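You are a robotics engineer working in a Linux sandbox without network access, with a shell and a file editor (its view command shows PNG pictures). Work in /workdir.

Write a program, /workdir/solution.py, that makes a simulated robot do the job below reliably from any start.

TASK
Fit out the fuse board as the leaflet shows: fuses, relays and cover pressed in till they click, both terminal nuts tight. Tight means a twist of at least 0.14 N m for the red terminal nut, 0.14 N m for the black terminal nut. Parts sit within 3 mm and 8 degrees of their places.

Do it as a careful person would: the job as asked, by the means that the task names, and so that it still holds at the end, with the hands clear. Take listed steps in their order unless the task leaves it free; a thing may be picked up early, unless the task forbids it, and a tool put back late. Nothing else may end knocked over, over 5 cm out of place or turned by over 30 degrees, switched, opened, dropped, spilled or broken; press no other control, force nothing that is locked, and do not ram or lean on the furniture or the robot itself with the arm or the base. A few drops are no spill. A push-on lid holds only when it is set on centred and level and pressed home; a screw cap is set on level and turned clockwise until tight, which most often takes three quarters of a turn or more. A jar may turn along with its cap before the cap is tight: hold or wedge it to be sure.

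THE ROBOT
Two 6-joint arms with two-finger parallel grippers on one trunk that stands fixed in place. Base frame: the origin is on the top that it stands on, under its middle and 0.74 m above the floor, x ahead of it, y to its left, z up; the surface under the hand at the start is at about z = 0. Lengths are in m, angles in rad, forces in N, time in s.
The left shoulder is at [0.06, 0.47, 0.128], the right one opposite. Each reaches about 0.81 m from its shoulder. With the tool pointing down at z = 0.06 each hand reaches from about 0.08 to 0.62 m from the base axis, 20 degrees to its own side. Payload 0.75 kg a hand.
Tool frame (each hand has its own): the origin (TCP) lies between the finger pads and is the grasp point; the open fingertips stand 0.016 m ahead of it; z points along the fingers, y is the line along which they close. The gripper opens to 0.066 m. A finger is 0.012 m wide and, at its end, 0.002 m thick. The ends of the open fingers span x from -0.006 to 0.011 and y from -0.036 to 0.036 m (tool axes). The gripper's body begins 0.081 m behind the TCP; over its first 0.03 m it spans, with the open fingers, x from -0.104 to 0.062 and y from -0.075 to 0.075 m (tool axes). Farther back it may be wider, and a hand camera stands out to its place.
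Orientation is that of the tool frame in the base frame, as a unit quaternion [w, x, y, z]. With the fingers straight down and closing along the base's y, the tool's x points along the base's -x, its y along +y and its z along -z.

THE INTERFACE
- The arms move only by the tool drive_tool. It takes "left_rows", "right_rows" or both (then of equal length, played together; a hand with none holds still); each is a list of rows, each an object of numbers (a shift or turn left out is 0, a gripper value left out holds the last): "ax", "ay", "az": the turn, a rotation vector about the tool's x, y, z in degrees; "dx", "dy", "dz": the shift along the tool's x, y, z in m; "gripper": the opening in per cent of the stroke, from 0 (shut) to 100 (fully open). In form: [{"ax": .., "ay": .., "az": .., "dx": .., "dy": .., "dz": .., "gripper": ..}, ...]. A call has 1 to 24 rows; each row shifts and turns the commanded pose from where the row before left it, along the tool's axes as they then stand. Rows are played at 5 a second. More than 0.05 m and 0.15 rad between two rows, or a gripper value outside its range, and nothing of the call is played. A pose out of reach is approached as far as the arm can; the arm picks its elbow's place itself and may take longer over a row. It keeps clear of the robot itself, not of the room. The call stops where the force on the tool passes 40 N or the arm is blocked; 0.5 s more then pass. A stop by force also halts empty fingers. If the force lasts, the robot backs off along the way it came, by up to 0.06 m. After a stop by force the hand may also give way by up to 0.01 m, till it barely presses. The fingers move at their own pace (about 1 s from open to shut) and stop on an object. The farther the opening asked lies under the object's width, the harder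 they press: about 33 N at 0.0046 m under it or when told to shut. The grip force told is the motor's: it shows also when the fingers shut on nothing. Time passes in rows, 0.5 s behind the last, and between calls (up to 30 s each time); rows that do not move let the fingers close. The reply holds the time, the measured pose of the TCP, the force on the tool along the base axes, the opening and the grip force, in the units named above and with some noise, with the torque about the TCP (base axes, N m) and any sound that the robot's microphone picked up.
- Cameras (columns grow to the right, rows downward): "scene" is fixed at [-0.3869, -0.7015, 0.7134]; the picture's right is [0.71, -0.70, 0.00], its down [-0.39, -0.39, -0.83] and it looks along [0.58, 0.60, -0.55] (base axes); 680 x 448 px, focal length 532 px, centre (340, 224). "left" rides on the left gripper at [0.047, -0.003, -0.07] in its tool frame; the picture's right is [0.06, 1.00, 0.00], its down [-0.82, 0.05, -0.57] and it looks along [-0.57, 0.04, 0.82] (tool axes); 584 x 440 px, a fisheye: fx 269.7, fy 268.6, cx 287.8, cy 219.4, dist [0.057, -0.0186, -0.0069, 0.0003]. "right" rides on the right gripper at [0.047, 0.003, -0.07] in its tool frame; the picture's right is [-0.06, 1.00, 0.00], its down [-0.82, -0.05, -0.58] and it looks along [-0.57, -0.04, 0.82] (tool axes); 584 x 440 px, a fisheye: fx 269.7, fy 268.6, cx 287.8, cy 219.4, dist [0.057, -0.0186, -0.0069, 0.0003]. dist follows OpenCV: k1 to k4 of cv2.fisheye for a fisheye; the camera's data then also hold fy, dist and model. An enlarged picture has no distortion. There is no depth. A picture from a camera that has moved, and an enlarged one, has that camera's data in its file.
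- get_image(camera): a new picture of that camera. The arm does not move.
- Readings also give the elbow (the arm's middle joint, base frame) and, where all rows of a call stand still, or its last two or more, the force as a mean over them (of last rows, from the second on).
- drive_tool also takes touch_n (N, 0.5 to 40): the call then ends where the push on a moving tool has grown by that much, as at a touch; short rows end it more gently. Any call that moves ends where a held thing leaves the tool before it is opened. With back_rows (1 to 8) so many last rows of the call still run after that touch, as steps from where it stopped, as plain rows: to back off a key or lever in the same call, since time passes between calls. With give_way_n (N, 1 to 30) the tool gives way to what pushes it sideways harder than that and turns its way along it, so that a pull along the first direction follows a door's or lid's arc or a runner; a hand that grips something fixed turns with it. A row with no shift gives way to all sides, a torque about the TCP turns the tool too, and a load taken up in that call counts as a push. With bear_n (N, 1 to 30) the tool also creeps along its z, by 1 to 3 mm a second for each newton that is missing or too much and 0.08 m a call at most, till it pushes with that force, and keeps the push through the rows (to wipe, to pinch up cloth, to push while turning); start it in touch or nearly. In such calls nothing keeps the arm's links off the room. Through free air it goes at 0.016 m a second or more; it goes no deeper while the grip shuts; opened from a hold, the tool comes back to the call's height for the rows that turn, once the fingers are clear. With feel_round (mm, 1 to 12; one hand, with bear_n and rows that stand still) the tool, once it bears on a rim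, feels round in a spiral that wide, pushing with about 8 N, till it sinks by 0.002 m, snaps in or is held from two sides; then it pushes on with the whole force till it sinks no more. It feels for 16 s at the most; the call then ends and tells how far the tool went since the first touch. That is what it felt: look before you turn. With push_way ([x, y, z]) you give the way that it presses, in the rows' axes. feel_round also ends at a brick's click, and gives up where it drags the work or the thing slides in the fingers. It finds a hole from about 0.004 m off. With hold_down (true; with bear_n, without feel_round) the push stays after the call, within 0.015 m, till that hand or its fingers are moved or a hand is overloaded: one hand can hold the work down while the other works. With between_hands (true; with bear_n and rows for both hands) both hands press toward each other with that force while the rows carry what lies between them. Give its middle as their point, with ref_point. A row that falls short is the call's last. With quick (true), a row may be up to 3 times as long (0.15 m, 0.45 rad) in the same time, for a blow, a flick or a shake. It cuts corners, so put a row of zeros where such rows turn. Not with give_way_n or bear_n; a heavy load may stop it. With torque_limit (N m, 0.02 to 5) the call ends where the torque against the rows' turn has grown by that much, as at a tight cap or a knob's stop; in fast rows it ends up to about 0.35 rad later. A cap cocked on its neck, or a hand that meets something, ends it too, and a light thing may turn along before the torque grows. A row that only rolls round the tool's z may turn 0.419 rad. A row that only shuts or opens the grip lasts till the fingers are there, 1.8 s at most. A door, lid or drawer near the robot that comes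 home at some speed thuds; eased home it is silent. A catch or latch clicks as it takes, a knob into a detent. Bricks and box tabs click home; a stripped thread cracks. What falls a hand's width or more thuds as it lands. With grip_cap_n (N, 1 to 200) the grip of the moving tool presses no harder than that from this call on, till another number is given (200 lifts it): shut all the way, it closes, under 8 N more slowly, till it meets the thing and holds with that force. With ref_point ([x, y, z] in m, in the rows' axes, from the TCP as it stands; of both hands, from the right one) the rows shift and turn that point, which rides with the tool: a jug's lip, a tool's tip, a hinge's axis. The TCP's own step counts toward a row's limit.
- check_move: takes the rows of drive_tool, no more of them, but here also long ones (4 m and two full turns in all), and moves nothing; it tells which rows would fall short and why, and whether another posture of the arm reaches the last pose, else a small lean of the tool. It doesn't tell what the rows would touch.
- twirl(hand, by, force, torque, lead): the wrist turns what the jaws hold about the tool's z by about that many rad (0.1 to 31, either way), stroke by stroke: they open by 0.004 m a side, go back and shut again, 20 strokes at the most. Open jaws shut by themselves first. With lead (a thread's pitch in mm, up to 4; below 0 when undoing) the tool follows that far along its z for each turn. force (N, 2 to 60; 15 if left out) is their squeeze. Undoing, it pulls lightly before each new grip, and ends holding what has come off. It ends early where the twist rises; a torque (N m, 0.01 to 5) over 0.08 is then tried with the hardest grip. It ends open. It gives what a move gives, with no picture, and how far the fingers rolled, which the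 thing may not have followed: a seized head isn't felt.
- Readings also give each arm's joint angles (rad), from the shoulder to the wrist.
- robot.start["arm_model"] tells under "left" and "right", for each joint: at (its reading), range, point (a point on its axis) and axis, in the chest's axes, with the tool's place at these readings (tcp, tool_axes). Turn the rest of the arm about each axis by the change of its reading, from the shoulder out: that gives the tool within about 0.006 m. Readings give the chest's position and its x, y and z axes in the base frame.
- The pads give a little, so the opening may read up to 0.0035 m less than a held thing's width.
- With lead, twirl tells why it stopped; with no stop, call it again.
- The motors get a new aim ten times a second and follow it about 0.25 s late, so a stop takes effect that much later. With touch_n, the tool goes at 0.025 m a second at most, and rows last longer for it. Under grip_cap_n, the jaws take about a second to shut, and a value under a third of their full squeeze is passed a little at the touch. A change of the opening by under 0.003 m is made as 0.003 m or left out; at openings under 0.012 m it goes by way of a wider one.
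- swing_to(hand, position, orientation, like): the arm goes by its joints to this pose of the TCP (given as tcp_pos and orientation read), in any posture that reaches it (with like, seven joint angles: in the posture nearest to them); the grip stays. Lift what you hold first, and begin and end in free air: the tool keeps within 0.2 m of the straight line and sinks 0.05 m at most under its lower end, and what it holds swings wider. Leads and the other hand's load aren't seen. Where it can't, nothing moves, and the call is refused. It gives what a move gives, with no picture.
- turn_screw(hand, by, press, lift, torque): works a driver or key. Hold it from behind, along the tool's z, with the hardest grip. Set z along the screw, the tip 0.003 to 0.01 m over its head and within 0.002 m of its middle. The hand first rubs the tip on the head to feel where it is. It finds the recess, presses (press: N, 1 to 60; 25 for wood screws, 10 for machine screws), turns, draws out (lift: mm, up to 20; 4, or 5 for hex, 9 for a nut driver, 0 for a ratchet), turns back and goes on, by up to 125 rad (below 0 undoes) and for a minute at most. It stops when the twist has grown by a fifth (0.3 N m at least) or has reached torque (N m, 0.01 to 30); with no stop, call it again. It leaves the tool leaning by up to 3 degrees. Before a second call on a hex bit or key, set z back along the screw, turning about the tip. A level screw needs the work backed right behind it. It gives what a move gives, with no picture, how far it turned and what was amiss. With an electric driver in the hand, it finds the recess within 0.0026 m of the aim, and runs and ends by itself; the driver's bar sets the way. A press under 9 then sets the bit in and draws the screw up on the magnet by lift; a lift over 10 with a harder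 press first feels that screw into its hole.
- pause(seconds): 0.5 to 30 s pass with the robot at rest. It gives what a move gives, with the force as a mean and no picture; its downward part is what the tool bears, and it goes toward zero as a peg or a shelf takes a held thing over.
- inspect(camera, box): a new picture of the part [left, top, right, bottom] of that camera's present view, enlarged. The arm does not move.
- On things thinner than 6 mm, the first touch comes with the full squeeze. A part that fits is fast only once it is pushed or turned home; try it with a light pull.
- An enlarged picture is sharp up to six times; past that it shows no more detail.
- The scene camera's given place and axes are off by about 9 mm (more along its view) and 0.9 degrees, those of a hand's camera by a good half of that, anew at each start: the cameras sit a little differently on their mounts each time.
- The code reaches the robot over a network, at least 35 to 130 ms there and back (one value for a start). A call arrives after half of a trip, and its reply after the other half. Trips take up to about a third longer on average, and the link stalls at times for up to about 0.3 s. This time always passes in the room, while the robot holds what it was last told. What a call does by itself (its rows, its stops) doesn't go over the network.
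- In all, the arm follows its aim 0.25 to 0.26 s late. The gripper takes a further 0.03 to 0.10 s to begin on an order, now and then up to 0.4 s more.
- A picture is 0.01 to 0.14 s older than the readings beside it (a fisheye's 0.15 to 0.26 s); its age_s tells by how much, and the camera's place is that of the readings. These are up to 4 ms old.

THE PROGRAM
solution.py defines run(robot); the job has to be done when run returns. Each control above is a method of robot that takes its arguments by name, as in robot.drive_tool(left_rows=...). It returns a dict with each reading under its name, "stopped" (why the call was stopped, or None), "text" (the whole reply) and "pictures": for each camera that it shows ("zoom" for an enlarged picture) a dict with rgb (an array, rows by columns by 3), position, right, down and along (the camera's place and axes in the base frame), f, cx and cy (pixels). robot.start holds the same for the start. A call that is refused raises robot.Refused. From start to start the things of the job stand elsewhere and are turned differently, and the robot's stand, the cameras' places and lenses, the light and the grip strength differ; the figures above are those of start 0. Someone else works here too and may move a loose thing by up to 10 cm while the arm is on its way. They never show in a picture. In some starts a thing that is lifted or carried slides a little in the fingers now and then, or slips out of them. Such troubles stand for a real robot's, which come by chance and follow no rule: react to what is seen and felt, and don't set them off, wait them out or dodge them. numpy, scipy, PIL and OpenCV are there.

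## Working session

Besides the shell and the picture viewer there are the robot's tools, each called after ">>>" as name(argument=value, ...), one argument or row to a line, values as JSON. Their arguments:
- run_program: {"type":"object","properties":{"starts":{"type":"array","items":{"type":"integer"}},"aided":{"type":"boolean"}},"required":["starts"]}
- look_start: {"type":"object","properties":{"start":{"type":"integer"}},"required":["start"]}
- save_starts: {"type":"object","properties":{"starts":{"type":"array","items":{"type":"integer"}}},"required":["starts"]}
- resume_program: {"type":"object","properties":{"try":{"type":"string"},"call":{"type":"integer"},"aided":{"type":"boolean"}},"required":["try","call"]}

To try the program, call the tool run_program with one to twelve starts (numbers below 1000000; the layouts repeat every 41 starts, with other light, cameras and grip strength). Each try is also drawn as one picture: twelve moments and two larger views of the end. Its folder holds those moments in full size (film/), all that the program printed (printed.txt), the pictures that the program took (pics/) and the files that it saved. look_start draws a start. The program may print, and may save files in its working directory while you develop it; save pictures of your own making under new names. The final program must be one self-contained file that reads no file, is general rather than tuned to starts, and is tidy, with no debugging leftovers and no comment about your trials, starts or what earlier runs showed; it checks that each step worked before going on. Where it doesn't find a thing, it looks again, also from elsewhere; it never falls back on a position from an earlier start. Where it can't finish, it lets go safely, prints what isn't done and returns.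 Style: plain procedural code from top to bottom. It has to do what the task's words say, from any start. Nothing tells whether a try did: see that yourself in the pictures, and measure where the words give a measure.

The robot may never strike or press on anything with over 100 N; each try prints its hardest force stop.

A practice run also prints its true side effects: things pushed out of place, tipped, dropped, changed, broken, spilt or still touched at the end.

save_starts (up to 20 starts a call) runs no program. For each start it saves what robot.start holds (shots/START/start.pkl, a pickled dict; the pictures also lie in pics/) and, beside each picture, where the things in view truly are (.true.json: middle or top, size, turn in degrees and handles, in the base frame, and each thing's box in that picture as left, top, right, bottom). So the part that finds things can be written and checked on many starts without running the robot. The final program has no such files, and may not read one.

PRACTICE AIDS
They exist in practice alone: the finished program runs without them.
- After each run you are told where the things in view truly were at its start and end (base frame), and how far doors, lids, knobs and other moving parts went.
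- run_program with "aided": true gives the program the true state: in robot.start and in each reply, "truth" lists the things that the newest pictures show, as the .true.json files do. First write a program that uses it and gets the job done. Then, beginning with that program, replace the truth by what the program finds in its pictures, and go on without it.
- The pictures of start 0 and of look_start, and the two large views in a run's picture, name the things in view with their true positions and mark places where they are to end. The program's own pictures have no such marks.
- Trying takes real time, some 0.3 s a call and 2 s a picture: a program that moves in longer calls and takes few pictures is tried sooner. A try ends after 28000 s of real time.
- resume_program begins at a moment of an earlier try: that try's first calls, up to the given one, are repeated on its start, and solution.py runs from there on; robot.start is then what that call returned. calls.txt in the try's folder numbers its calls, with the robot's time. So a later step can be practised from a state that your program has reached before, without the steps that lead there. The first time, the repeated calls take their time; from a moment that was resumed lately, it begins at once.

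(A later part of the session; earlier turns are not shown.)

```bash
cd /workdir/src; cat p1*; cat p2*
```

```text
"""Fits out the fuse board: fuses, relays, terminal nuts and cover, in the leaflet's order.

The arms' readings are calibrated against the board, which is fixed. Each part is found with the
hand cameras, gripped so that it can be turned upright, measured in the fingers and put in.
Poses are 4 x 4 matrices in the base frame; lengths are in metres unless a name says otherwise.
"""
from types import SimpleNamespace as Record

import cv2
import numpy as np
from scipy.spatial.transform import Rotation

MM = 0.001
DEG = np.pi / 180
X, Y, Z = 0, 1, 2


class Setback(Exception):
    """A step did not work; it can be tried again after a new look."""


# ---------------------------------------------------------------- poses

def spin(axis, angle):
    angle = np.asarray(angle, float)
    pose = np.tile(np.eye(4), angle.shape + (1, 1))
    i, j = (axis + 1) % 3, (axis + 2) % 3
    pose[..., i, i] = pose[..., j, j] = np.cos(angle)
    pose[..., j, i], pose[..., i, j] = np.sin(angle), -np.sin(angle)
    return pose


def shift(x=0.0, y=0.0, z=0.0):
    pose = np.tile(np.eye(4), np.broadcast(x, y, z).shape + (1, 1))
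    pose[..., 0, 3], pose[..., 1, 3], pose[..., 2, 3] = x, y, z
    return pose


def on_table(x, y, yaw):
    return shift(x, y) @ spin(Z, yaw)


def from_twist(twist):
    """The pose of a rotation vector followed by a translation."""
    twist = np.asarray(twist, float)
    pose = shift(twist[..., 3], twist[..., 4], twist[..., 5])
    pose[..., :3, :3] = Rotation.from_rotvec(twist[..., :3]).as_matrix()
    return pose


def to_twist(pose):
    return np.concatenate([Rotation.from_matrix(pose[..., :3, :3]).as_rotvec(), pose[..., :3, 3]], -1)


def inverse(pose):
    return np.linalg.inv(pose)


def carry(pose, points):
    return points @ np.swapaxes(pose[..., :3, :3], -1, -2) + pose[..., None, :3, 3]


def length(vectors):
    return np.linalg.norm(vectors, axis=-1)


def unit(vectors):
    return vectors / np.maximum(length(vectors), 1e-12)[..., None]


def apart(first, second):
    """Distance and angle between two poses."""
    twist = to_twist(inverse(first) @ second)
    return length(twist[..., 3:]), length(twist[..., :3])


def grid(*axes):
    return [values.ravel() for values in np.meshgrid(*axes, indexing="ij")]


# ---------------------------------------------------------------- kinematics

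UPPER_ARM, ELBOW_SET, FOREARM, HAND = 0.30594, 0.1974, 0.3, 0.2
JOINT_LOW = np.array([-2.6, -1.6, 0.14, -2.9, 0.3, -2.95])
JOINT_HIGH = np.array([2.6, 1.12, 2.9, 2.9, 2.12, 2.95])
STIFFNESS = np.array([70.0, 290.0, 230.0, 65.0, 105.0, 30.0])
FRICTION = np.array([2.2, 6.5, 6.3, 2.0, 1.8, 1.0]) * 1e-3
ELBOW_SLACK = np.array([0, 0, 0.015, 0, 0, 0])
STROKE = 0.066

# An arm's errors: joint offsets, sag under gravity, the camera's mount and the arm's foot.
OFFSETS, SAG, MOUNT, FOOT = slice(0, 6), slice(6, 10), slice(10, 16), slice(16, 22)
ERROR_SPREAD = np.r_[[0.035] * 6, 0.002, 0.003, 0.01, 0.01, [0.008] * 3, 0.004, 0.004, 0.006,
                     [0.003] * 3, 0.003, 0.003, 0.001]
NO_ERRORS = np.zeros(22)


def droop(joints, errors):
    """How far each joint truly is from its reading."""
    _, shoulder, elbow, roll, pitch, _ = np.moveaxis(joints, -1, 0)
    slope = shoulder + elbow
    hand = np.cos(pitch) * np.sin(slope) + np.sin(pitch) * np.cos(roll) * np.cos(slope)
    on_elbow = 3.2 * np.sin(slope) + 0.5 * hand
    loads = [6.0 * np.sin(shoulder + ELBOW_SET) + on_elbow - 4.0, on_elbow - 3.0,
             -0.5 * np.sin(slope) * np.sin(pitch) * np.sin(roll),
             0.5 * (np.cos(slope) * np.sin(pitch) + np.sin(slope) * np.cos(pitch) * np.cos(roll))]
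    result = np.zeros_like(joints) + errors[OFFSETS]
    result[..., 1:5] += np.stack(loads, -1) * errors[SAG]
    return result


def link_poses(arm, joints, errors=None):
    """Upper arm, forearm and tool at these joint readings."""
    errors = arm.errors if errors is None else errors
    angles = np.moveaxis(joints + droop(joints, errors), -1, 0)
    upper = arm.shoulder @ from_twist(errors[FOOT]) @ spin(Z, angles[0]) @ spin(Y, angles[1] + ELBOW_SET)
    fore = upper @ shift(z=UPPER_ARM) @ spin(Y, angles[2] - ELBOW_SET)
    tool = fore @ shift(z=FOREARM) @ spin(Z, angles[3]) @ spin(Y, angles[4]) @ spin(Z, angles[5]) @ shift(z=HAND)
    return upper, fore, tool


def tool_pose(arm, joints=None, errors=None):
    return link_poses(arm, arm.joints if joints is None else joints, errors)[2]


def solve_joints(arm, tool, errors=None):
    """The joint readings that bring the tool to a pose; NaN where it is out of reach."""
    errors = arm.errors if errors is None else errors
    wrist = inverse(arm.shoulder @ from_twist(errors[FOOT])) @ tool @ shift(z=-HAND)
    x, y, z = np.moveaxis(wrist[..., :3, 3], -1, 0)
    span, lean, waist = length(wrist[..., :3, 3]), np.arctan2(np.hypot(x, y), z), np.arctan2(y, x)
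    with np.errstate(invalid="ignore"):
        upper = lean - np.arccos((UPPER_ARM ** 2 + span ** 2 - FOREARM ** 2) / (2 * UPPER_ARM * span))
        fore = lean + np.arccos((FOREARM ** 2 + span ** 2 - UPPER_ARM ** 2) / (2 * FOREARM * span))
    rest = spin(Y, -fore) @ spin(Z, -waist) @ wrist
    angles = np.stack([waist, upper - ELBOW_SET, fore - upper + ELBOW_SET,
                       np.arctan2(rest[..., 1, 2], rest[..., 0, 2]), np.arccos(np.clip(rest[..., 2, 2], -1, 1)),
                       np.arctan2(rest[..., 2, 1], -rest[..., 2, 0])], -1)
    return angles - droop(angles - errors[OFFSETS], errors)


def joint_room(joints):
    """The distance from the nearest joint limit; negative where there is no solution."""
    return np.nan_to_num(np.minimum(joints - JOINT_LOW, JOINT_HIGH - joints).min(-1), nan=-1.0)


def push_lead(arm, joints, force):
    """How far the soft joints must be led for the tool to push with this force."""
    moved = tool_pose(arm, joints + 1e-5 * np.eye(6))[:, :3, 3] - tool_pose(arm, joints)[:3, 3]
    return moved @ force / 1e-5 / STIFFNESS


# ---------------------------------------------------------------- motion

def camera_frame(picture):
    pose = shift(*picture["position"])
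    axes = np.array([picture["right"], picture["down"], picture["along"]]).T
    pose[:3, :3] = Rotation.from_matrix(axes).as_matrix()
    return pose


def take_readings(arm, reply):
    w, x, y, z = reply[arm.name + "_orientation"]
    tool = shift(*reply[arm.name + "_tcp_pos"])
    tool[:3, :3] = Rotation.from_quat([x, y, z, w]).as_matrix()
    arm.joints = solve_joints(arm, tool, NO_ERRORS)
    arm.width = reply[arm.name + "_grip_width"]
    arm.twist = reply[arm.name + "_wrist_torque"][2]
    arm.bearing = reply[arm.name + "_wrist_force"][2]
    arm.stopped = reply["stopped"] or ("out of reach" if "out of reach" in reply["text"] else None)
    arm.sounds.append(str(reply.get("heard", "")))


def make_arm(robot, name, side, sounds):
    arm = Record(robot=robot, name=name, side=side, shoulder=shift(0.06, 0.47 * side, 0.128),
                 rest=np.array([-0.12 * side, -0.75, 1.75, 0, 1.5, 0]), errors=NO_ERRORS.copy(),
                 held=None, in_hand=None, plan=None, sounds=sounds, verdicts={})
    take_readings(arm, robot.start)
    arm.aim = arm.joints
    arm.mount = inverse(tool_pose(arm)) @ camera_frame(robot.start["pictures"][name])
    return arm


def steps_along(arm, path):
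    poses = tool_pose(arm, path, NO_ERRORS)
    return to_twist(inverse(poses[:-1]) @ poses[1:])


def as_rows(steps):
    return [dict(zip(("ax", "ay", "az", "dx", "dy", "dz"), map(float, np.r_[step[:3] / DEG, step[3:]]))) for step in steps]


def rows_through(arm, aims, pace):
    """Rows that take the commanded pose from the arm's aim through these joint values."""
    rows = []
    for start, end in zip([arm.aim, *aims], aims):
        count = 1
        while True:
            steps = steps_along(arm, np.linspace(start, end, count + 1))
            excess = max(length(steps[:, 3:]).max() / (0.047 * pace), length(steps[:, :3]).max() / 0.145,
                         np.abs(end - start).max() / count / 0.16)
            if excess <= 1:
                break
            count = max(count + 1, int(count * excess))
        rows += as_rows(steps)
    return rows


def allowed(arm, route):
    """Whether the robot lets the arm run through these joint values: it keeps a bent arm well off its own foot."""
    if max(joints[2] for joints in route) < 2.1:
        return True
    legs = [np.linspace(start, end, 24 // len(route) + 1)[1:] for start, end in zip([arm.aim, *route], route)]
    rows, key = as_rows(steps_along(arm, np.vstack([arm.aim, *legs]))), np.round([arm.aim, *route], 3).tobytes()
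    if key not in arm.verdicts:
        try:
            arm.verdicts[key] = "fall short" not in arm.robot.check_move(**{arm.name + "_rows": rows})["text"]
        except arm.robot.Refused:
            arm.verdicts[key] = False
    return arm.verdicts[key]


def drive(arm, aims, opening=None, pace=1.0, **options):
    """Command a list of joint values. Tells whether the arm got through without a stop."""
    rows = rows_through(arm, aims, pace)
    if opening is not None:
        rows[0]["gripper"] = float(np.clip(100 * opening / STROKE, 0, 100))
    for first in range(0, len(rows), 24):
        take_readings(arm, arm.robot.drive_tool(**{arm.name + "_rows": rows[first:first + 24]}, **options))
        if arm.stopped:
            arm.aim = arm.joints
            return False
    arm.aim = aims[-1]
    return True


def led_aims(arm, path):
    """The commands that take the joints along a path against their friction."""
    pull, aims = np.zeros(6), []
    for joints, step in zip(path, np.diff([arm.joints, *path], axis=0)):
        pull = np.clip(pull + step / 0.0015, -1, 1)
        load = 6.0 * np.sin(joints[1] + ELBOW_SET) + 3.2 * np.sin(joints[1] + joints[2])
        aims.append(joints + pull * (FRICTION + 0.001 * abs(load) * np.eye(6)[1]))
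    return aims


def follow(arm, path, opening=None, pace=1.0, in_air=True):
    """Run along joint readings and come to rest at the last, with the friction's lead taken off.

    The commanded pose drifts, so in free air the readings tell where it has got to.
    """
    aims = led_aims(arm, path)
    last_step = aims[-1] - (aims[-2] if len(aims) > 1 else arm.aim)
    if np.abs(last_step).max() > 0.06:
        aims.insert(-1, aims[-1] - last_step * 0.03 / np.abs(last_step).max())
    if not drive(arm, aims + [aims[-1], path[-1]], opening, pace):
        if arm.stopped != "out of reach" or apart(tool_pose(arm), tool_pose(arm, path[-1]))[0] > 0.005:
            raise Setback(f"the {arm.name} arm was stopped: {arm.stopped}")
    if in_air:
        arm.aim = arm.joints + np.clip(0.2 * (path[-1] - arm.joints), -FRICTION / 2, FRICTION / 2)


def straight(arm, goal, step=0.012):
    """Joint readings along the straight way of the tool to a pose."""
    start = tool_pose(arm)
    twist = to_twist(inverse(start) @ goal)
    count = int(max(length(twist[3:]) / step, length(twist[:3]) / 0.1)) + 1
    path = solve_joints(arm, start @ from_twist(np.arange(1, count + 1)[:, None] / count * twist))
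    if joint_room(path).min() < -0.07:
        raise Setback(f"the {arm.name} arm cannot reach there")
    return path


def glide(arm, goal, opening=None, tolerance=np.inf):
    """Move the tool straight and correct its place to within a tolerance; where it bears on something, stop pushing."""
    for _ in range(4):
        follow(arm, straight(arm, goal), opening)
        tool = tool_pose(arm)
        if arm.bearing > 8 and tool[2, 3] > goal[2, 3] + MM:
            drive(arm, [arm.aim + push_lead(arm, arm.joints, np.array([0, 0, arm.bearing]))])
            arm.aim = arm.joints
            return
        if length((goal - tool)[:3, 3] * [1, 1, 0.6]) < tolerance:
            return
        if apart(tool, goal)[1] < 0.6 * DEG:
            goal = shift(*(goal - tool)[:3, 3]) @ tool


def creep(arm, goal):
    """Move the tool slowly and straight where it may be in touch with something."""
    follow(arm, straight(arm, goal, step=0.003), in_air=False)


def set_fingers(arm, opening, squeeze=200):
    reply = arm.robot.drive_tool(**{arm.name + "_rows": [{"gripper": float(100 * opening / STROKE)}]},
                                 grip_cap_n=squeeze)
    take_readings(arm, reply)


# ---------------------------------------------------------------- cameras

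def project(lens, points):
    """Pixels of points given in the fisheye camera's frame."""
    radius = np.maximum(np.hypot(points[..., 0], points[..., 1]), 1e-9)
    angle = np.minimum(np.arctan2(radius, points[..., 2]), 1.45)
    scale = angle * np.polyval(lens.bend, angle ** 2) / radius
    return lens.centre + lens.focal * points[..., :2] * scale[..., None]


def sight_rays(lens, pixels):
    flat = (pixels - lens.centre) / lens.focal
    angle = radius = np.maximum(length(flat), 1e-9)
    for _ in range(8):
        angle = np.minimum(radius / np.polyval(lens.bend, angle ** 2), 1.45)
    return np.concatenate([flat * (np.sin(angle) / radius)[..., None], np.cos(angle)[..., None]], -1)


def camera_pose(arm, joints, errors=None):
    errors = arm.errors if errors is None else errors
    return tool_pose(arm, joints, errors) @ arm.mount @ from_twist(errors[MOUNT])


def pixels_of(view, points):
    return project(view.lens, carry(inverse(view.pose), points))


def point_at_height(view, pixels, height):
    rays = sight_rays(view.lens, np.asarray(pixels, float)) @ view.pose[:3, :3].T
    return view.pose[:3, 3] + rays * ((height - view.pose[2, 3]) / np.minimum(rays[..., 2:], -1e-3))


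def sample(image, pixels):
    pixels = np.asarray(pixels, np.float32)
    values = cv2.remap(image, pixels.reshape(len(pixels), -1, 2), None, cv2.INTER_LINEAR)
    return values.reshape(pixels.shape[:-1] + image.shape[2:])


def blur(image, sigma):
    return cv2.GaussianBlur(image, (0, 0), sigma)


def grown(mask, pixels):
    return cv2.dilate(mask.astype(np.uint8), cv2.getStructuringElement(cv2.MORPH_ELLIPSE, (2 * pixels + 1,) * 2)) > 0


def paint_hull(mask, pixels, value, grow=0):
    hull = cv2.convexHull(np.round(pixels).astype(np.int32))
    cv2.fillConvexPoly(mask, hull, value)
    if grow:
        cv2.polylines(mask, [hull], True, value, 2 * grow)


def finger_points(width, depths, across):
    """For each finger, points on its inner and outer side at these depths behind its tip, in the tool frame."""
    depth, share, outer = grid(depths, across, [0, 1])
    x = (1 - share) * (-0.6 * MM - 0.38 * depth) + share * (9.7 * MM + 0.2 * depth)
    y = width / 2 + np.where(outer, 1.5 * MM + 0.44 * depth, 0.1 * np.maximum(depth - 0.012, 0))
    return [np.stack([x, sign * y, 16.3 * MM - depth], -1) for sign in (-1, 1)]


def make_view(arm, picture):
    lens = Record(focal=np.array([picture["f"], picture["fy"]]), centre=np.array([picture["cx"], picture["cy"]]),
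                  bend=np.r_[picture["dist"][::-1], 1.0])
    rgb = picture["rgb"].astype(np.float32)
    joints = solve_joints(arm, camera_frame(picture) @ inverse(arm.mount), NO_ERRORS)
    view = Record(arm=arm, joints=joints, width=arm.width, lens=lens, rgb=rgb,
                  grey=blur(np.log(rgb.mean(2) + 12), 0.7))
    place_view(view)
    return view


def place_view(view):
    """Work out, with the present calibration, where a view was taken and what the fingers hide."""
    view.pose = camera_pose(view.arm, view.joints)
    view.free = np.zeros(view.grey.shape, np.float32)
    cv2.circle(view.free, tuple(int(c) for c in view.lens.centre), 298, 1, -1)
    tool = tool_pose(view.arm, view.joints)
    for points, side in zip(finger_points(view.width, np.arange(0, 0.08, 0.005), [0, 0.5, 1]), (-1, 1)):
        knuckle = np.stack(grid([0.0, 0.028], side * (view.width / 2 + np.array([0.015, 0.06])), [-0.03, -0.06]), -1)
        for hull in (points, np.vstack([points[-48:], knuckle])):
            paint_hull(view.free, pixels_of(view, carry(tool, hull)), 0, 2)


def look(arm):
    reply = arm.robot.get_image(camera=arm.name)
    arm.sounds.append(str(reply.get("heard", "")))
    return make_view(arm, reply["pictures"][arm.name])


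# ---------------------------------------------------------------- edge models
# A model lists points on edges, with the two faces that meet there and the way the picture
# changes across the edge (1 rising, -1 falling, 0 not used) as an outline and as a crease.

def edge_samples(start, end, first, second, signs, step):
    count = max(1, int(length(end - start) / step))
    return [[*(start + (end - start) * (k + 0.5) / count), *unit(end - start), *first, *second, *signs]
            for k in range(count)]


def prism_edges(corners_mm, bottom_mm, top_mm, top=(1, 0), bottom=(1, 0), sides=(1, 0), step_mm=4):
    corners = np.c_[corners_mm, np.zeros(len(corners_mm))] * MM
    following = np.roll(corners, -1, 0)
    normals = np.cross(unit(following - corners), [0, 0, 1])
    up, samples = np.array([0, 0, 1.0]), []
    low, high = up * bottom_mm * MM, up * top_mm * MM
    for start, end, normal, before in zip(corners, following, normals, np.roll(normals, 1, 0)):
        samples += edge_samples(start + high, end + high, up, normal, top, step_mm * MM)
        samples += edge_samples(start + low, end + low, normal, -up, bottom, step_mm * MM)
        samples += edge_samples(start + low, start + high, before, normal, sides, step_mm * MM)
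    samples = np.array(samples)
    return samples[samples[:, 12:].any(1)]


def box(x, y, half_x, half_y, bottom, top):
    """Lowest and highest corner of a box given in millimetres."""
    return np.array([[x - half_x, y - half_y, bottom], [x + half_x, y + half_y, top]]) * MM


def box_corners(solid):
    return np.stack(grid(*solid.T), -1)


def box_edges(solid, **signs):
    (x0, y0, z0), (x1, y1, z1) = solid / MM
    return prism_edges([(x0, y0), (x1, y0), (x1, y1), (x0, y1)], z0, z1, **signs)


def circle(x, y, radius, count=24):
    angles = np.arange(count) * 2 * np.pi / count
    return np.c_[x + radius * np.cos(angles), y + radius * np.sin(angles)]


def make_model(edges, solids=(), rounding=0.0, grazing=0.0):
    """grazing: a face seen at less than this slope mirrors its surroundings, so that its outline is not used."""
    return Record(edges=np.vstack(edges), solids=np.reshape(solids, (-1, 2, 3)), rounding=rounding, grazing=grazing)


def finger_model(width):
    """The outlines of both fingers as their hand's camera sees them."""
    lines = [([-0.3, -0.2, 16.3], [-17.2, 4.7, -28.7], [-0.5, -1, 0], 2.5), ([0.7, 0, 16.3], [8.4, 0, 16.3], [0, -1, 0], 1.2),
             ([9.42, 0, 16.3], [15.85, 14.35, -15.7], [1, 1, 0], 2.0)]
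    samples = []
    for mirror in ([1, -1, 1], [1, 1, 1]):
        for start, end, outward, step in lines:
            start, end = (np.array([start, end]) * MM + [0, width / 2, 0]) * mirror
            out = unit(np.cross(end - start, [0.047, 0, -0.069] - start))
            out *= np.sign(out @ np.multiply(outward, mirror))
            toward = np.cross(out, unit(end - start))
            toward *= np.sign(toward @ ([0.047, 0, -0.069] - start))
            samples += edge_samples(start, end, unit(out + toward), unit(out - toward), (1, 0), step * MM)
    return make_model([samples])


def hidden_by(solids, points, eye):
    toward = unit(eye - points) + 1e-9
    crossings = (solids[None] - (points + toward * 1.2 * MM)[:, None, None]) / toward[:, None, None]
    return (crossings.max(2).min(2) > np.maximum(crossings.min(2).max(2), 0)).any(1)


def visible_edges(model, pose, view, free):
    """The edge points in sight: pixels, directions across them, their signs, and how they move with the pose."""
    seen = inverse(view.pose) @ pose
    eye = inverse(seen)[:3, 3]
    points, along, first, second, signs = np.split(model.edges, [3, 6, 9, 12], 1)
    facing = [(unit(eye - points) * face).sum(1) for face in (first, second)]
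    outline = (facing[0] > 0) != (facing[1] > 0)
    sign = np.where(outline, signs[:, 0] * (np.maximum(*facing) > model.grazing), signs[:, 1] * (np.minimum(*facing) > 0.25))
    pixels = project(view.lens, carry(seen, points))
    keep = (sign != 0) & (sample(free, pixels) > 0.99) & (pixels > 4).all(1) & (pixels < np.array(free.shape[::-1]) - 5).all(1)
    keep[keep] = ~hidden_by(model.solids, points[keep], eye)
    away = np.where(outline[:, None], second + first, second - first)[keep]
    points, pixels = points[keep], pixels[keep]
    motion = np.stack([project(view.lens, carry(seen, points + 1e-6 * e)) - pixels for e in np.eye(3)], -1) / 1e-6
    across = unit(np.einsum("nij,nj->ni", motion, along[keep]))[:, ::-1] * [1, -1]
    across *= np.sign(np.einsum("ni,nij,nj->n", across, motion, away))[:, None]
    slope = np.einsum("ni,nij->nj", across, motion)
    pixels = pixels + across * (model.rounding * outline[keep] * length(slope))[:, None]
    return Record(pixels=pixels, across=across, sign=sign[keep], outline=outline[keep],
                  slopes=np.c_[np.cross(points, slope), slope])


def edge_offsets(image, edges, reach, faintest):
    """How far the picture's edge lies from each edge point, in pixels; NaN where there is none."""
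    if len(edges.pixels) == 0:
        return np.zeros(0)
    steps = np.arange(-reach - 1, reach + 1.1, 0.5)
    line = edges.pixels[:, None] + steps[:, None] * edges.across[:, None]
    along = edges.across[:, None, ::-1] * [1, -1]
    profile = sum(sample(image, line + k * along) for k in (-1.2, 0, 1.2)) / 3
    rise = profile[:, 2:] - profile[:, :-2]
    rise = length(rise) if rise.ndim == 3 else rise * edges.sign[:, None]
    peak = (rise[:, 1:-1] >= rise[:, :-2]) & (rise[:, 1:-1] > rise[:, 2:]) & (rise[:, 1:-1] > faintest)
    merit = peak * np.sqrt(np.abs(rise[:, 1:-1])) * np.exp(-(steps[2:-2] / reach) ** 2)
    rows, best = np.arange(len(rise)), merit.argmax(1)
    left, middle, right = (rise[rows, best + k] for k in range(3))
    offsets = steps[best + 2] + 0.25 * (left - right) / np.minimum(left - 2 * middle + right, -1e-9)
    return np.where(peak.any(1), offsets, np.nan)


def fit_edges(model, pose, shots, reaches, spread, faintest=0.03, axes=None):
    """Fit a model to (view, image, free mask) shots. spread: how far the pose may go, as a twist in some pose's axes."""
    turn = np.eye(6) if axes is None else np.kron(np.eye(2), (inverse(axes) @ pose)[:3, :3])
    start, prior = pose, turn.T / np.square(spread) @ turn
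    for reach in reaches:
        found = [visible_edges(model, pose, view, free) for view, _, free in shots]
        offsets = np.concatenate([edge_offsets(shot[1], edges, reach, faintest) for shot, edges in zip(shots, found)])
        slopes = np.vstack([edges.slopes for edges in found])[np.isfinite(offsets)]
        total, offsets = len(offsets), offsets[np.isfinite(offsets)]
        gone, step = to_twist(inverse(start) @ pose), np.zeros(6)
        for _ in range(4):
            weights = 1 / (1 + ((offsets - slopes @ step) / max(0.5, reach / 4)) ** 2) / (0.3 + reach / 4) ** 2
            knowledge = slopes.T * weights @ slopes
            step = np.linalg.solve(knowledge + prior, slopes.T * weights @ offsets - prior @ gone)
        pose = pose @ from_twist(step)
    matched = int((np.abs(offsets - slopes @ step) < 0.7).sum())
    return Record(pose=pose, knowledge=knowledge, matched=matched, share=matched / max(total, 1))


def search_edges(model, guesses, shot, reach, count=3):
    """Slide each guessed pose over the picture; return the few poses whose edges then lie best."""
    view, image, free = shot
    soft = blur(image, 2.0)
    gradients = [cv2.Sobel(soft, -1, *order) / 8 * free for order in ((1, 0), (0, 1))]
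    moves = np.stack(grid(*[np.arange(-reach, reach + 1, 2.0)] * 2), -1)
    results = []
    for guess in guesses:
        edges = visible_edges(model, guess, view, np.ones_like(free))
        some = slice(None, None, len(edges.pixels) // 120 + 1)
        spots, across = edges.pixels[some] + moves[:, None], (edges.across * edges.sign[:, None])[some]
        if len(across):
            rise = sample(gradients[0], spots) * across[:, 0] + sample(gradients[1], spots) * across[:, 1]
            scores = np.clip(rise, -0.06, 0.06).mean(1)
            before, after = sight_rays(view.lens, edges.pixels.mean(0) + np.array([[0, 0], moves[scores.argmax()]]))
            turn = from_twist(np.r_[np.cross(before, after), 0, 0, 0])
            results.append((scores.max(), view.pose @ turn @ inverse(view.pose) @ guess))
    return [pose for _, pose in sorted(results, key=lambda result: -result[0])[:count]]
```

```bash
cd /workdir/src; cat p3* p4* p5*
```

```text
# ---------------------------------------------------------------- the things of the job
# The board's frame has its origin on the table under the board's middle, x toward the studs
# and y toward the back row. Sizes are in millimetres.

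SLOTS = [(-106 + 33 * column, row) for row in (24, -24) for column in range(4)]
SOCKETS = [(40, -26), (40, 26)]
STUDS = [(110, -36), (110, 36)]
BOARD_BASE = box(0, 0, 139.6, 71.5, 0, 17.9)
BOARD_TABS = [box(side * 150.7, 0, 11.1, 11.9, 0, 3.9) for side in (-1, 1)]
HOUSINGS = ([box(x, y, 6.58, 17.9, 26, 38.45) for x, y in SLOTS]
            + [box(x, y, 17.55, 14.6, 26, 41.4) for x, y in SOCKETS])
BOARD = make_model(
    [box_edges(solid, bottom=(0, 0), sides=(0, 0), step_mm=5) for solid in [BOARD_BASE, *BOARD_TABS]]
    + [box_edges(solid, top=(1, -1), sides=(0, 0), step_mm=3.2) for solid in HOUSINGS]
    + [box_edges(solid, top=(-1, crease), bottom=(0, 0), sides=(0, 0), step_mm=step) for solid, crease, step in
       [(box(-28, 0, 100, 60, 20, 24), 0, 5), (box(131.7, -18.1, 5, 2.5, 17, 17.9), -1, 2.5)]]
    + [prism_edges(circle(*stud, radius), 20, top, top=(-1, crease), bottom=(0, 0), sides=(0, 0))
       for stud, radius, top, crease in [(STUDS[0], 8.05, 29.4, -1), (STUDS[1], 13.1, 26.9, 0)]],
    [BOARD_BASE, *HOUSINGS])
BOARD_OUTLINE = make_model([box_edges(BOARD_BASE, step_mm=5)] + [box_edges(solid, step_mm=12) for solid in HOUSINGS],
                           BOARD.solids)
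BOARD_SOLIDS = ([box(0, 0, 140, 72, 0, 20), box(-28, 0, 100, 60, 0, 26), box(0, 0, 162, 12, 0, 4.5), *HOUSINGS]
                + [box(0, 0, 155, 4, 0, 7)] + [box(x, y, half, half, 0, top) for x, y in STUDS for half, top in ((13, 29.5), (3, 43))])
RACK_SOLIDS = [box(-280, -10, 75, 60, 0, 8)] + [box(-332.5 + 35 * column, row, 6.6, 18.1, 0, 21) for column in range(4) for row in (20, -40)]

# The leaflet's frame has its origin under the sheet's middle and y pointing away from the reader.
LEAFLET_SHEET = shift(y=-0.0965) @ spin(X, 63.2 * DEG)
LEAFLET_FACE = box(0, 150, 215, 152, 0, 0)
LEAFLET_SOLID = box(0, 150, 215, 155, -150, 2)


def rectangle(half_x, half_y):
    return np.array([(-half_x, -half_y), (half_x, -half_y), (half_x, half_y), (-half_x, half_y)])


def make_kind(name, core, half_height, rounding, legs, **more):
    """A kind of part, in a frame at the middle of the body that is gripped, with z up as it sits on the board.

    core and half_height: the body without its rounded edges; legs: boxes for the rest of the part.
    rest: its pose on the table; ends: the turns that leave its body looking the same;
    entry: how far above its seat it meets the board; catch: where it sticks if it is off centre.
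    """
    hull = np.vstack([np.c_[core, np.full(len(core), z)] for z in (-half_height, half_height)]) * MM
    half = hull.max(0) + rounding * MM
    solids = [np.array([-half, half]), *legs]
    skin = [np.stack(grid(*[np.linspace(low, high, int((high - low) / 0.02) + 2) for low, high in solid.T]), -1) for solid in solids]
    lying = [shift(z=half[0]) @ spin(Y, 90 * DEG)] if name in ("relay", "terminal nut") else []
    return Record(name=name, rests=[more["rest"], *lying], half=half, hull=hull, solids=solids, skin=np.vstack(skin), **more,
                  model=make_model([prism_edges(core, -half_height, half_height, step_mm=1.5)], (), rounding * MM, 0.4 * (name == "fuse")),
                  legs=make_model([box_edges(leg, step_mm=1.5) for leg in legs], solids[:1]))


BLADE_Y = 8
FUSE = make_kind("fuse", rectangle(3.2, 13.2), 9.2, 1.3, [box(0, y, 0.4, 4, -23.5, -10.5) for y in (-BLADE_Y, BLADE_Y)],
                 rest=shift(z=4.5 * MM) @ spin(Y, 90 * DEG), ends=spin(Y, np.arange(2) * np.pi), entry=12.5 * MM, catch=12 * MM)
RELAY = make_kind("relay", rectangle(13.2, 10.2), 12.2, 0.8, [box(0, 0, 10.7, 9.3, -23, -13)],
                  rest=shift(z=23 * MM), ends=spin(Y, np.arange(4) * np.pi / 2), entry=15.5 * MM, catch=5 * MM)
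NUT = make_kind("terminal nut", circle(0, 0, 11.1), 5.3, 0.7, [box(0, 0, 7, 7, -10, -6)],
                rest=shift(z=10 * MM), ends=spin(Y, np.arange(2) * np.pi), entry=13.1 * MM, catch=12.5 * MM)
COVER = make_kind("cover", rectangle(23.5, 5.5), 6.5, 1.5, [box(0, 0, 103.5, 63.5, -57, -8)],
                  rest=shift(z=57 * MM), ends=spin(Y, np.zeros(1)), entry=6 * MM, catch=6 * MM)
NUT_HOLE = make_model([prism_edges(circle(0, 0, 3.2), 5, 6, top=(1, 1), bottom=(0, 0), sides=(0, 0))])
COVER.model = make_model([box_edges(COVER.solids[1], step_mm=3)])

# What the leaflet asks for, in its order: colour, kind and seat on the board.
FUSE_COLOURS = ["blue", "red", "orange", "green", "yellow", "green", "yellow", "orange"]
STEPS = ([(colour, FUSE, (*slot, 49.2)) for colour, slot in zip(FUSE_COLOURS, SLOTS)]
         + [(colour, RELAY, (*socket, 49)) for colour, socket in zip(("cream", "black"), SOCKETS)]
         + [(colour, NUT, (*stud, 39.4)) for colour, stud in zip(("black", "red"), STUDS)]
         + [("clear", COVER, (-28, 0, 77))])


# ---------------------------------------------------------------- room to move

def spheres(x, y, z, radius):
    return np.stack(grid(x, y, z, [radius]), -1) * MM


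HAND_BODY = np.vstack([
    spheres([-13, 13], np.linspace(-65, 65, 9), [-93], 15), spheres([-84, -62, -40], [-8, 8], [-110], 24),
    spheres([-70], [0], [-140], 30), spheres([50], [-6, 6], [-84], 17), spheres([0], [0], [-135, -165, -200], 45)])
HAND_CORNERS = np.array([[-0.084, 0, -0.11], [-0.07, 0, -0.14], [0, 0.065, -0.093], [0, -0.065, -0.093]])
FOREARM_BODY = spheres([0], [0], np.linspace(0, 260, 7), 42)
FOOT_PLATE = box(0, 0, 102, 42.3, -128, -118)


def finger_spheres(width):
    tips = finger_points(width, np.array([0, 3, 6, 10, 14, 19, 24, 30]) * MM, np.linspace(0, 1, 5))
    roots = finger_points(width, np.arange(38, 80, 9) * MM, np.linspace(0, 1, 5))
    return np.vstack([np.c_[points, np.full(len(points), radius)]
                      for group, radius in ((tips, 0), (roots, 5 * MM)) for points in group])


def obstacle(pose, solid, rounding=0.0):
    middle = pose @ shift(*solid.mean(0))
    half = (solid[1] - solid[0]) / 2
    return Record(inward=inverse(middle), half=half, rounding=rounding, middle=middle[:3, 3],
                  reach=np.abs(middle[:3, :3]) @ half + rounding + 0.04)


def foot_plates(arm):
    """The four poses of the strips that make up an arm's eight-sided foot."""
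    return arm.shoulder @ from_twist(arm.errors[FOOT]) @ spin(Z, np.arange(4) * 45 * DEG)


def obstacles_for(job, arm, ignore=None, planning=False):
    """All that an arm must keep clear of. Plans reckon with the other arm at rest."""
    other = job.arms[1] if arm is job.arms[0] else job.arms[0]
    upper, fore, tool = link_poses(other, other.rest if planning else other.joints)
    found = [obstacle(upper, box(0, 0, 0, 0, 0, 306), 0.06), obstacle(fore, box(0, 0, 0, 0, 0, 300), 0.06),
             obstacle(tool, box(-20, 0, 80, 70, -200, 0), 0.03),
             obstacle(np.eye(4), box(0, 0, 0, 0, 0, 900), 0.028), obstacle(np.eye(4), box(0, 0, 22, 22, 0, 60), 0.028),
             obstacle(arm.shoulder, box(-50, 0, 75, 25, -128, 0), 0.05)]
    found += [obstacle(pose, FOOT_PLATE, 0.003) for pose in foot_plates(arm)]
    found += [obstacle(pose, solid) for pose, solids in job.fixtures.values() for solid in solids]
    return found + [obstacle(part.pose, solid) for part in job.parts
                    if part.pose is not None and part is not ignore and part is not arm.held
                    for solid in part.kind.solids]


def gaps(centres, radii, obstacles, floor=0.0):
    """The least distance of each set of spheres from the table and the obstacles, up to 4 cm."""
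    points, sizes = centres.reshape(-1, 3), np.broadcast_to(radii, centres.shape[:-1]).ravel()
    gap = np.minimum(points[:, 2] - sizes - floor, 0.04)
    low, high = points.min(0) - sizes.max(), points.max(0) + sizes.max()
    x, y, z = np.ascontiguousarray(points.T)
    for thing in obstacles:
        if (thing.middle + thing.reach < low).any() or (thing.middle - thing.reach > high).any():
            continue
        near = np.flatnonzero(z - sizes < thing.middle[2] + thing.reach[2])
        near = near[(np.abs(x[near] - thing.middle[0]) < thing.reach[0] + sizes[near])
                    & (np.abs(y[near] - thing.middle[1]) < thing.reach[1] + sizes[near])]
        beyond = np.abs(carry(thing.inward, points[near])) - thing.half
        distance = length(np.maximum(beyond, 0)) + np.minimum(beyond.max(1), 0)
        gap[near] = np.minimum(gap[near], distance - thing.rounding - sizes[near])
    return gap.reshape(centres.shape[:-1]).min(-1)


def clearance(arm, joints, width, obstacles, load=None, fingers=True):
    """The room around the arm at each set of joint readings; load: points of a held part, in the tool frame."""
    result = np.full(len(joints), -1.0)
    usable = joint_room(joints) > -0.1
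    if usable.any():
        _, fore, tool = link_poses(arm, joints[usable])
        hand = np.vstack([HAND_BODY] + [finger_spheres(width)] * fingers + ([] if load is None else [np.c_[load, 0 * load[:, 0]]]))
        centres = np.concatenate([carry(tool, hand[:, :3]), carry(fore, FOREARM_BODY[:, :3])], 1)
        corners = carry(inverse(fore) @ tool, HAND_CORNERS)
        off_forearm = 2 * (length(corners - np.clip(corners, [0, 0, 0], [0, 0, 0.26])).min(1) - 0.055)
        result[usable] = np.minimum(off_forearm, gaps(centres, np.r_[hand[:, 3], FOREARM_BODY[:, 3]], obstacles))
    return result


def load_of(arm):
    return None if arm.held is None else carry(arm.in_hand, arm.held.kind.skin)


def effort(start, goal):
    return (np.abs(goal - start) * [2, 2, 2, 1, 1, 0.6]).sum(-1)


def route_is_free(arm, route, obstacles, margin):
    """Whether a route keeps a margin from everything, but for its ends, where the margin grows."""
    joints = np.vstack([np.linspace(start, end, int(effort(start, end) / 0.09) + 2) for start, end in zip(route, route[1:])])
    room = clearance(arm, joints, arm.width, obstacles, load_of(arm))
    needed = np.minimum(room[0] + margin * effort(joints[0], joints), room[-1] + margin * effort(joints[-1], joints))
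    return (room >= np.minimum(needed - 0.002, margin)).all() and (room[1:-1] > -1).all()


def ways_out(arm, joints):
    """Postures above and behind a posture."""
    tool, ways = tool_pose(arm, joints), np.array([0.03, 0.07, 0.14])
    raised = solve_joints(arm, np.concatenate([shift(z=ways) @ tool, tool @ shift(z=-ways)]))
    lifted = joints - np.outer([0.02, 0.15, 0.35, 0.6], np.eye(6)[1])
    return [way for way in [*raised, *lifted, joints - 0.25 * np.eye(6)[4]] if joint_room(way) > -0.05]


def travel(job, arm, goal, opening=None):
    """Go to a set of joint readings, lifting the arm over whatever is in the way."""
    obstacles = obstacles_for(job, arm)
    for margin in (0.025, 0.008, 0.002):
        exits, entries = ([way for way in ways_out(arm, end) if route_is_free(arm, [end, way], obstacles, margin)]
                          for end in (arm.joints, goal))
        routes = sorted(([first, last] for first in exits for last in entries),
                        key=lambda route: effort(np.array([arm.joints, *route]), np.array([*route, goal])).sum())
        for index in job.random.integers(len(routes), size=120) if routes else ():
            first, last = routes[index]
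            middle = first + job.random.uniform(0.2, 0.8) * (last - first) + job.random.normal([0, -0.3, 0, 0, 0, 0], 0.35)
            routes.append([first, np.clip(middle, JOINT_LOW, JOINT_HIGH), last])
        for route in [[], *routes]:
            if route_is_free(arm, [arm.joints, *route, goal], obstacles, margin) and allowed(arm, [*route, goal]):
                return follow(arm, [*route, goal], opening)
    raise Setback(f"the {arm.name} arm finds no free way")


def use(job, arm):
    """Get the other arm out of this one's way."""
    other = job.arms[1] if arm is job.arms[0] else job.arms[0]
    if effort(other.joints, other.rest) > 0.4:
        travel(job, other, other.rest)


def viewpoints(arm, target, distance, slants):
    """Joint readings from which the camera sees a point just above the fingertips, and the camera's places."""
    bearing, slant, roll = grid(np.arange(12) * 30 * DEG, np.array(slants) * DEG, np.arange(18) * 20 * DEG)
    camera = (shift(*target) @ spin(Z, bearing) @ spin(Y, slant) @ shift(z=distance)
              @ spin(X, np.pi) @ spin(Z, roll) @ spin(X, -17 * DEG))
    joints = solve_joints(arm, camera @ inverse(arm.mount @ from_twist(arm.errors[MOUNT])))
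    reachable = joint_room(joints) > 0.05
    return joints[reachable], camera[reachable, :3, 3]


# ---------------------------------------------------------------- calibration on the board

def misfits(arm, sightings, values):
    """How badly a place of the board and a set of the arm's errors explain each sighting."""
    joints, errors = np.array([s.joints for s in sightings]), values[3:]
    tools = tool_pose(arm, joints, errors)
    objects = np.where(np.array([s.of_board for s in sightings])[:, None, None], on_table(*values[:3]), tools)
    seen = tools @ arm.mount @ from_twist(errors[MOUNT]) @ np.array([s.seen for s in sightings])
    return np.einsum("nij,nj->ni", np.array([s.weight for s in sightings]), to_twist(inverse(seen) @ objects))


def calibrate(job):
    """Find the board's place and the arms' errors that best explain all sightings of the board and the fingers."""
    values = np.r_[job.board_place, job.arms[0].errors, job.arms[1].errors]
    prior = np.r_[1, 1, 1, ERROR_SPREAD ** -2, ERROR_SPREAD ** -2]
    for tolerated in (1000, 15, 5):
        normal, pull = np.diag(prior), -prior * np.r_[0, 0, 0, values[3:]]
        for arm, own in zip(job.arms, (np.r_[0:25], np.r_[0:3, 25:47])):
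            sightings = [s for s in job.sightings if s.arm is arm]
            if sightings:
                now = misfits(arm, sightings, values[own])
                slopes = np.stack([misfits(arm, sightings, values[own] + 1e-6 * e) - now for e in np.eye(25)], -1) / 1e-6
                trust = 1 / (1 + (length(now) / tolerated) ** 2)
                normal[np.ix_(own, own)] += np.einsum("n,nki,nkj->ij", trust, slopes, slopes)
                pull[own] -= np.einsum("n,nki,nk->i", trust, slopes, now)
        values = values + np.linalg.solve(normal, pull)
    job.board_place, job.board = values[:3], on_table(*values[:3])
    job.arms[0].errors, job.arms[1].errors = values[3:].reshape(2, -1)


def add_sighting(job, view, fit, of_board):
    floor = np.diag(np.r_[[0.08 * DEG] * 3, [0.3 * MM if of_board else 0.1 * MM] * 3] ** 2)
    doubt = 4 * inverse(fit.knowledge + np.eye(6)) + floor
    job.sightings.append(Record(arm=view.arm, joints=view.joints, of_board=of_board,
                                seen=inverse(view.pose) @ fit.pose, weight=np.linalg.cholesky(inverse(doubt)).T))


def sight_fingers(job, view):
    """Calibrate the camera's mount on the open fingers."""
    model, shot, tool = finger_model(view.width), (view, view.grey, np.ones_like(view.free)), tool_pose(view.arm, view.joints)
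    depth, turn = grid(np.arange(-15, 16, 3) * MM, np.array([-1.5, 0, 1.5]) * DEG)
    fits = [fit_edges(model, guess, [shot], [6, 4, 3, 2, 1.5], np.r_[[0.02] * 3, [0.005] * 3], 0.1)
            for guess in search_edges(model, tool @ shift(z=depth) @ spin(Z, turn), shot, 44)]
    best = max(fits, key=lambda fit: fit.matched)
    if best.share > 0.6:
        add_sighting(job, view, best, False)
    return best


def fit_board(job, view, wide=False):
    """Where the board is as this view has it, or None."""
    free = view.free.copy()
    for part in job.parts:
        if part.pose is not None and part.kind is not COVER:
            pose = tool_pose(view.arm, view.joints) @ view.arm.in_hand if part is view.arm.held else part.pose
            paint_hull(free, pixels_of(view, carry(pose, part.kind.skin)), 0, 2)
    shot = view, view.grey, free

    def best_fit(guesses):
        fits = [fit_edges(BOARD, guess, [shot], [5, 4, 3, 3, 2, 2, 1.5], np.r_[[0.05] * 3, [0.02] * 3]) for guess in guesses]
        return max(fits, key=lambda fit: fit.matched * fit.share)

    if len(visible_edges(BOARD, job.board, view, free).pixels) < (330 if wide else 140):
        return None
    if wide:
        height, yaw = grid(np.arange(-2, 3) * 0.008, np.arange(-4, 5) * 2 * DEG)
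        best = best_fit(search_edges(BOARD_OUTLINE, job.board @ shift(z=height) @ spin(Z, yaw), shot, 44, 4))
        best = best_fit(best.pose @ shift(x=np.array([-0.033, 0, 0.033])))
    else:
        best = best_fit([job.board, *search_edges(BOARD, [job.board], shot, 8)])
    return best if best.share > 0.62 and best.matched > 100 else None


# ---------------------------------------------------------------- maps of the table

MAP_STEP = 0.003
MAP_X, MAP_Y = np.arange(-0.1, 0.72, MAP_STEP), np.arange(-0.62, 0.68, MAP_STEP)


def table_map(views, images, height):
    """The views' images laid on a level plane and merged; rows run along x and columns along y."""
    points = np.stack(np.meshgrid(MAP_X, MAP_Y, [height], indexing="ij"), -1)[:, :, 0]
    total, weights = 0, 0
    for view, image in zip(views, images):
        pixels = pixels_of(view, points)
        weight = sample(view.free, pixels) * unit(view.pose[:3, 3] - points)[..., 2] ** 6
        total, weights = total + weight * sample(image, pixels), weights + weight
    return (total / (weights + 0.002)).astype(np.float32)


def best_rectangle(evidence, size, yaws, region):
    """The place and turn at which a rectangle stands out most from its surroundings in a table map."""
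    x, y = np.meshgrid(MAP_X, MAP_Y, indexing="ij")
    allowed = (x > region[0]) & (x < region[1]) & (y > region[2]) & (y < region[3])
    reach = np.arange(-70, 71) * MAP_STEP
    best = -np.inf, None
    for yaw in yaws:
        along = np.abs(reach[:, None] * np.cos(yaw) + reach * np.sin(yaw)) - size[0] / 2
        across = np.abs(reach * np.cos(yaw) - reach[:, None] * np.sin(yaw)) - size[1] / 2
        beyond = np.maximum(along, across)
        inside, around = beyond < 0, (beyond > 0) & (beyond < 0.02)
        kernel = (inside / inside.sum() - 0.7 * around / around.sum()).astype(np.float32)
        scores = np.where(allowed, cv2.filter2D(evidence, -1, kernel), -np.inf)
        if scores.max() > best[0]:
            best = scores.max(), np.array([x.flat[scores.argmax()], y.flat[scores.argmax()], yaw])
    return best


def darkness(view):
    return np.clip((np.percentile(view.grey, 80) - view.grey) / 0.8, 0, 1)


def centred_on_print(views, sheet):
    """Slide the leaflet sideways until its four columns of pictures lie where the views show them."""
    across, up = np.meshgrid(np.arange(-0.28, 0.281, 0.004), np.arange(0.03, 0.25, 0.008))
    spots = carry(sheet, np.stack([across, up, 0 * up], -1))
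    shades = np.array([sample(darkness(view), pixels_of(view, spots)) for view in views])
    weights = np.array([sample(view.free, pixels_of(view, spots)) * (unit(view.pose[:3, 3] - spots) @ sheet[:3, 2]) ** 2
                        for view in views])
    profile = (weights * shades).sum((0, 1)) / (weights.sum((0, 1)) + 0.1)
    scores = np.convolve(profile, 0.3 - np.cos(np.linspace(-4 * np.pi, 4 * np.pi, 103)), "valid")
    return sheet @ shift(x=across[0, 51 + scores.argmax()])


def find_leaflet(job, views):
    """Find the leaning plane on which the views agree about the print, and the sheet's place along it."""
    across, up = np.meshgrid(np.arange(-0.48, 0.48, 0.008), np.arange(0.025, 0.28, 0.008))
    points = np.stack([across, up, 0 * up], -1)
    prints = [np.clip(blur(view.grey, 2) - blur(view.grey, 7), -0.15, 0.15) * (blur(view.free, 7) > 0.97) for view in views]

    def agreement(x, yaw):
        spots = carry(on_table(x, 0, yaw) @ LEAFLET_SHEET, points)
        seen = np.array([sample(image, pixels_of(view, spots)) for view, image in zip(views, prints)])
        columns = ((seen.sum(0) ** 2 - (seen ** 2).sum(0)) / np.maximum((seen != 0).sum(0), 1)).sum(0)
        return np.convolve(columns, np.ones(52), "same")

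    x, yaw = 0.6, -90 * DEG
    for step, count in ((0.014, 10), (0.004, 3)):
        steps = np.arange(-count, count + 1) * step
        x, yaw = max(zip(*grid(x + steps, yaw + 3.5 * steps[np.abs(steps) < 0.08])), key=lambda place: agreement(*place).max())
    sums = agreement(x, yaw)
    sheet = on_table(x, 0, yaw) @ shift(x=across[0, sums > 0.95 * sums.max()].mean()) @ LEAFLET_SHEET
    job.fixtures["leaflet"], job.leaflet_found = (centred_on_print(views, sheet), [LEAFLET_SOLID]), True


# ---------------------------------------------------------------- looking around

def sight_board(job, view):
    """Let a view improve the calibration, if the board or the open fingers show in it."""
    seen = [sighting.of_board for sighting in job.sightings if sighting.arm is view.arm]
    if seen.count(False) < 3 and view.width > 0.06:
        sight_fingers(job, view)
        calibrate(job)
        place_view(view)
    if "board" not in job.fixtures:
        evidence = table_map([view], [darkness(view)], 0.02)
        _, job.board_place = best_rectangle(evidence, (0.28, 0.144), np.arange(-126, -53, 3) * DEG, (0.15, 0.5, -0.3, 0.3))
        job.board = on_table(*job.board_place)
    fit = fit_board(job, view, wide=seen.count(True) < 3)
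    if fit is not None:
        add_sighting(job, view, fit, True)
        calibrate(job)
        job.fixtures["board"] = job.board, BOARD_SOLIDS + RACK_SOLIDS
        place_view(view)
    return fit


def glance(job, arm, target, distance, slants, unlike=(), room=0.02):
    """Look at a point from the handiest free place, and from another side than the given views. None if there is none."""
    joints, eyes = viewpoints(arm, target, distance, slants)
    costs = effort(arm.joints, joints) + 0.3 / (joint_room(joints) + 0.2)
    for view in unlike:
        costs += 60 * np.maximum(unit(eyes - target) @ unit(view.pose[:3, 3] - target) - 0.75, 0)
    obstacles, order = obstacles_for(job, arm, planning=True), np.argsort(costs)
    for first in range(0, len(order), 40):
        some = order[first:first + 40]
        sight_lines = target + np.linspace(0.03 / distance, 1, 14)[:, None] * (eyes[some] - target)[:, None]
        free = clearance(arm, joints[some], STROKE, obstacles, load_of(arm)) > room
        free &= (gaps(sight_lines, 0, obstacles) > 0.004) | (gaps(target[None, None], 0, obstacles, -1) < -0.012)
        for goal in joints[some[free]]:
            if allowed(arm, [arm.rest, goal + ELBOW_SLACK]):
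                use(job, arm)
                travel(job, arm, goal, None if arm.held else STROKE)
                view = look(arm)
                sight_board(job, view)
                view.balanced, view.blobs, view.target = balanced(job, view), {}, target
                return view
    return None


def survey(job):
    """Calibrate both arms on the board and find the leaflet. Returns the views taken."""
    job.fixtures = {"leaflet": (on_table(0.47, 0, -90 * DEG) @ LEAFLET_SHEET, [LEAFLET_SOLID * [2.5, 1, 1]]),
                    "unseen": (np.eye(4), [box(300, 0, 400, 700, -70, 70)])}
    views = []
    for arm in job.arms:
        own = []
        for _ in range(9):
            seen = sum(sighting.of_board and sighting.arm is arm for sighting in job.sightings)
            if seen >= 4:
                break
            target = job.board[:3, 3] + [0, 0, 0.03] if seen else np.r_[job.random.normal([0.3, -0.03], 0.02 * len(own)), 0]
            view = glance(job, arm, target, 0.23 if seen else 0.35, [10, 25, 40] if seen else [5, 15], own[-3:])
            own += [view] if view else []
        if seen < 2:
            raise Setback(f"the {arm.name} hand's camera does not find the board")
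        views += own + [glance(job, arm, np.array([0.56, 0.08 * arm.side, 0.08]), 0.36, [35, 50])]
    views = [view for view in views if view]
    for view in views:
        place_view(view)
    find_leaflet(job, views)
    del job.fixtures["unseen"]
    return views
```

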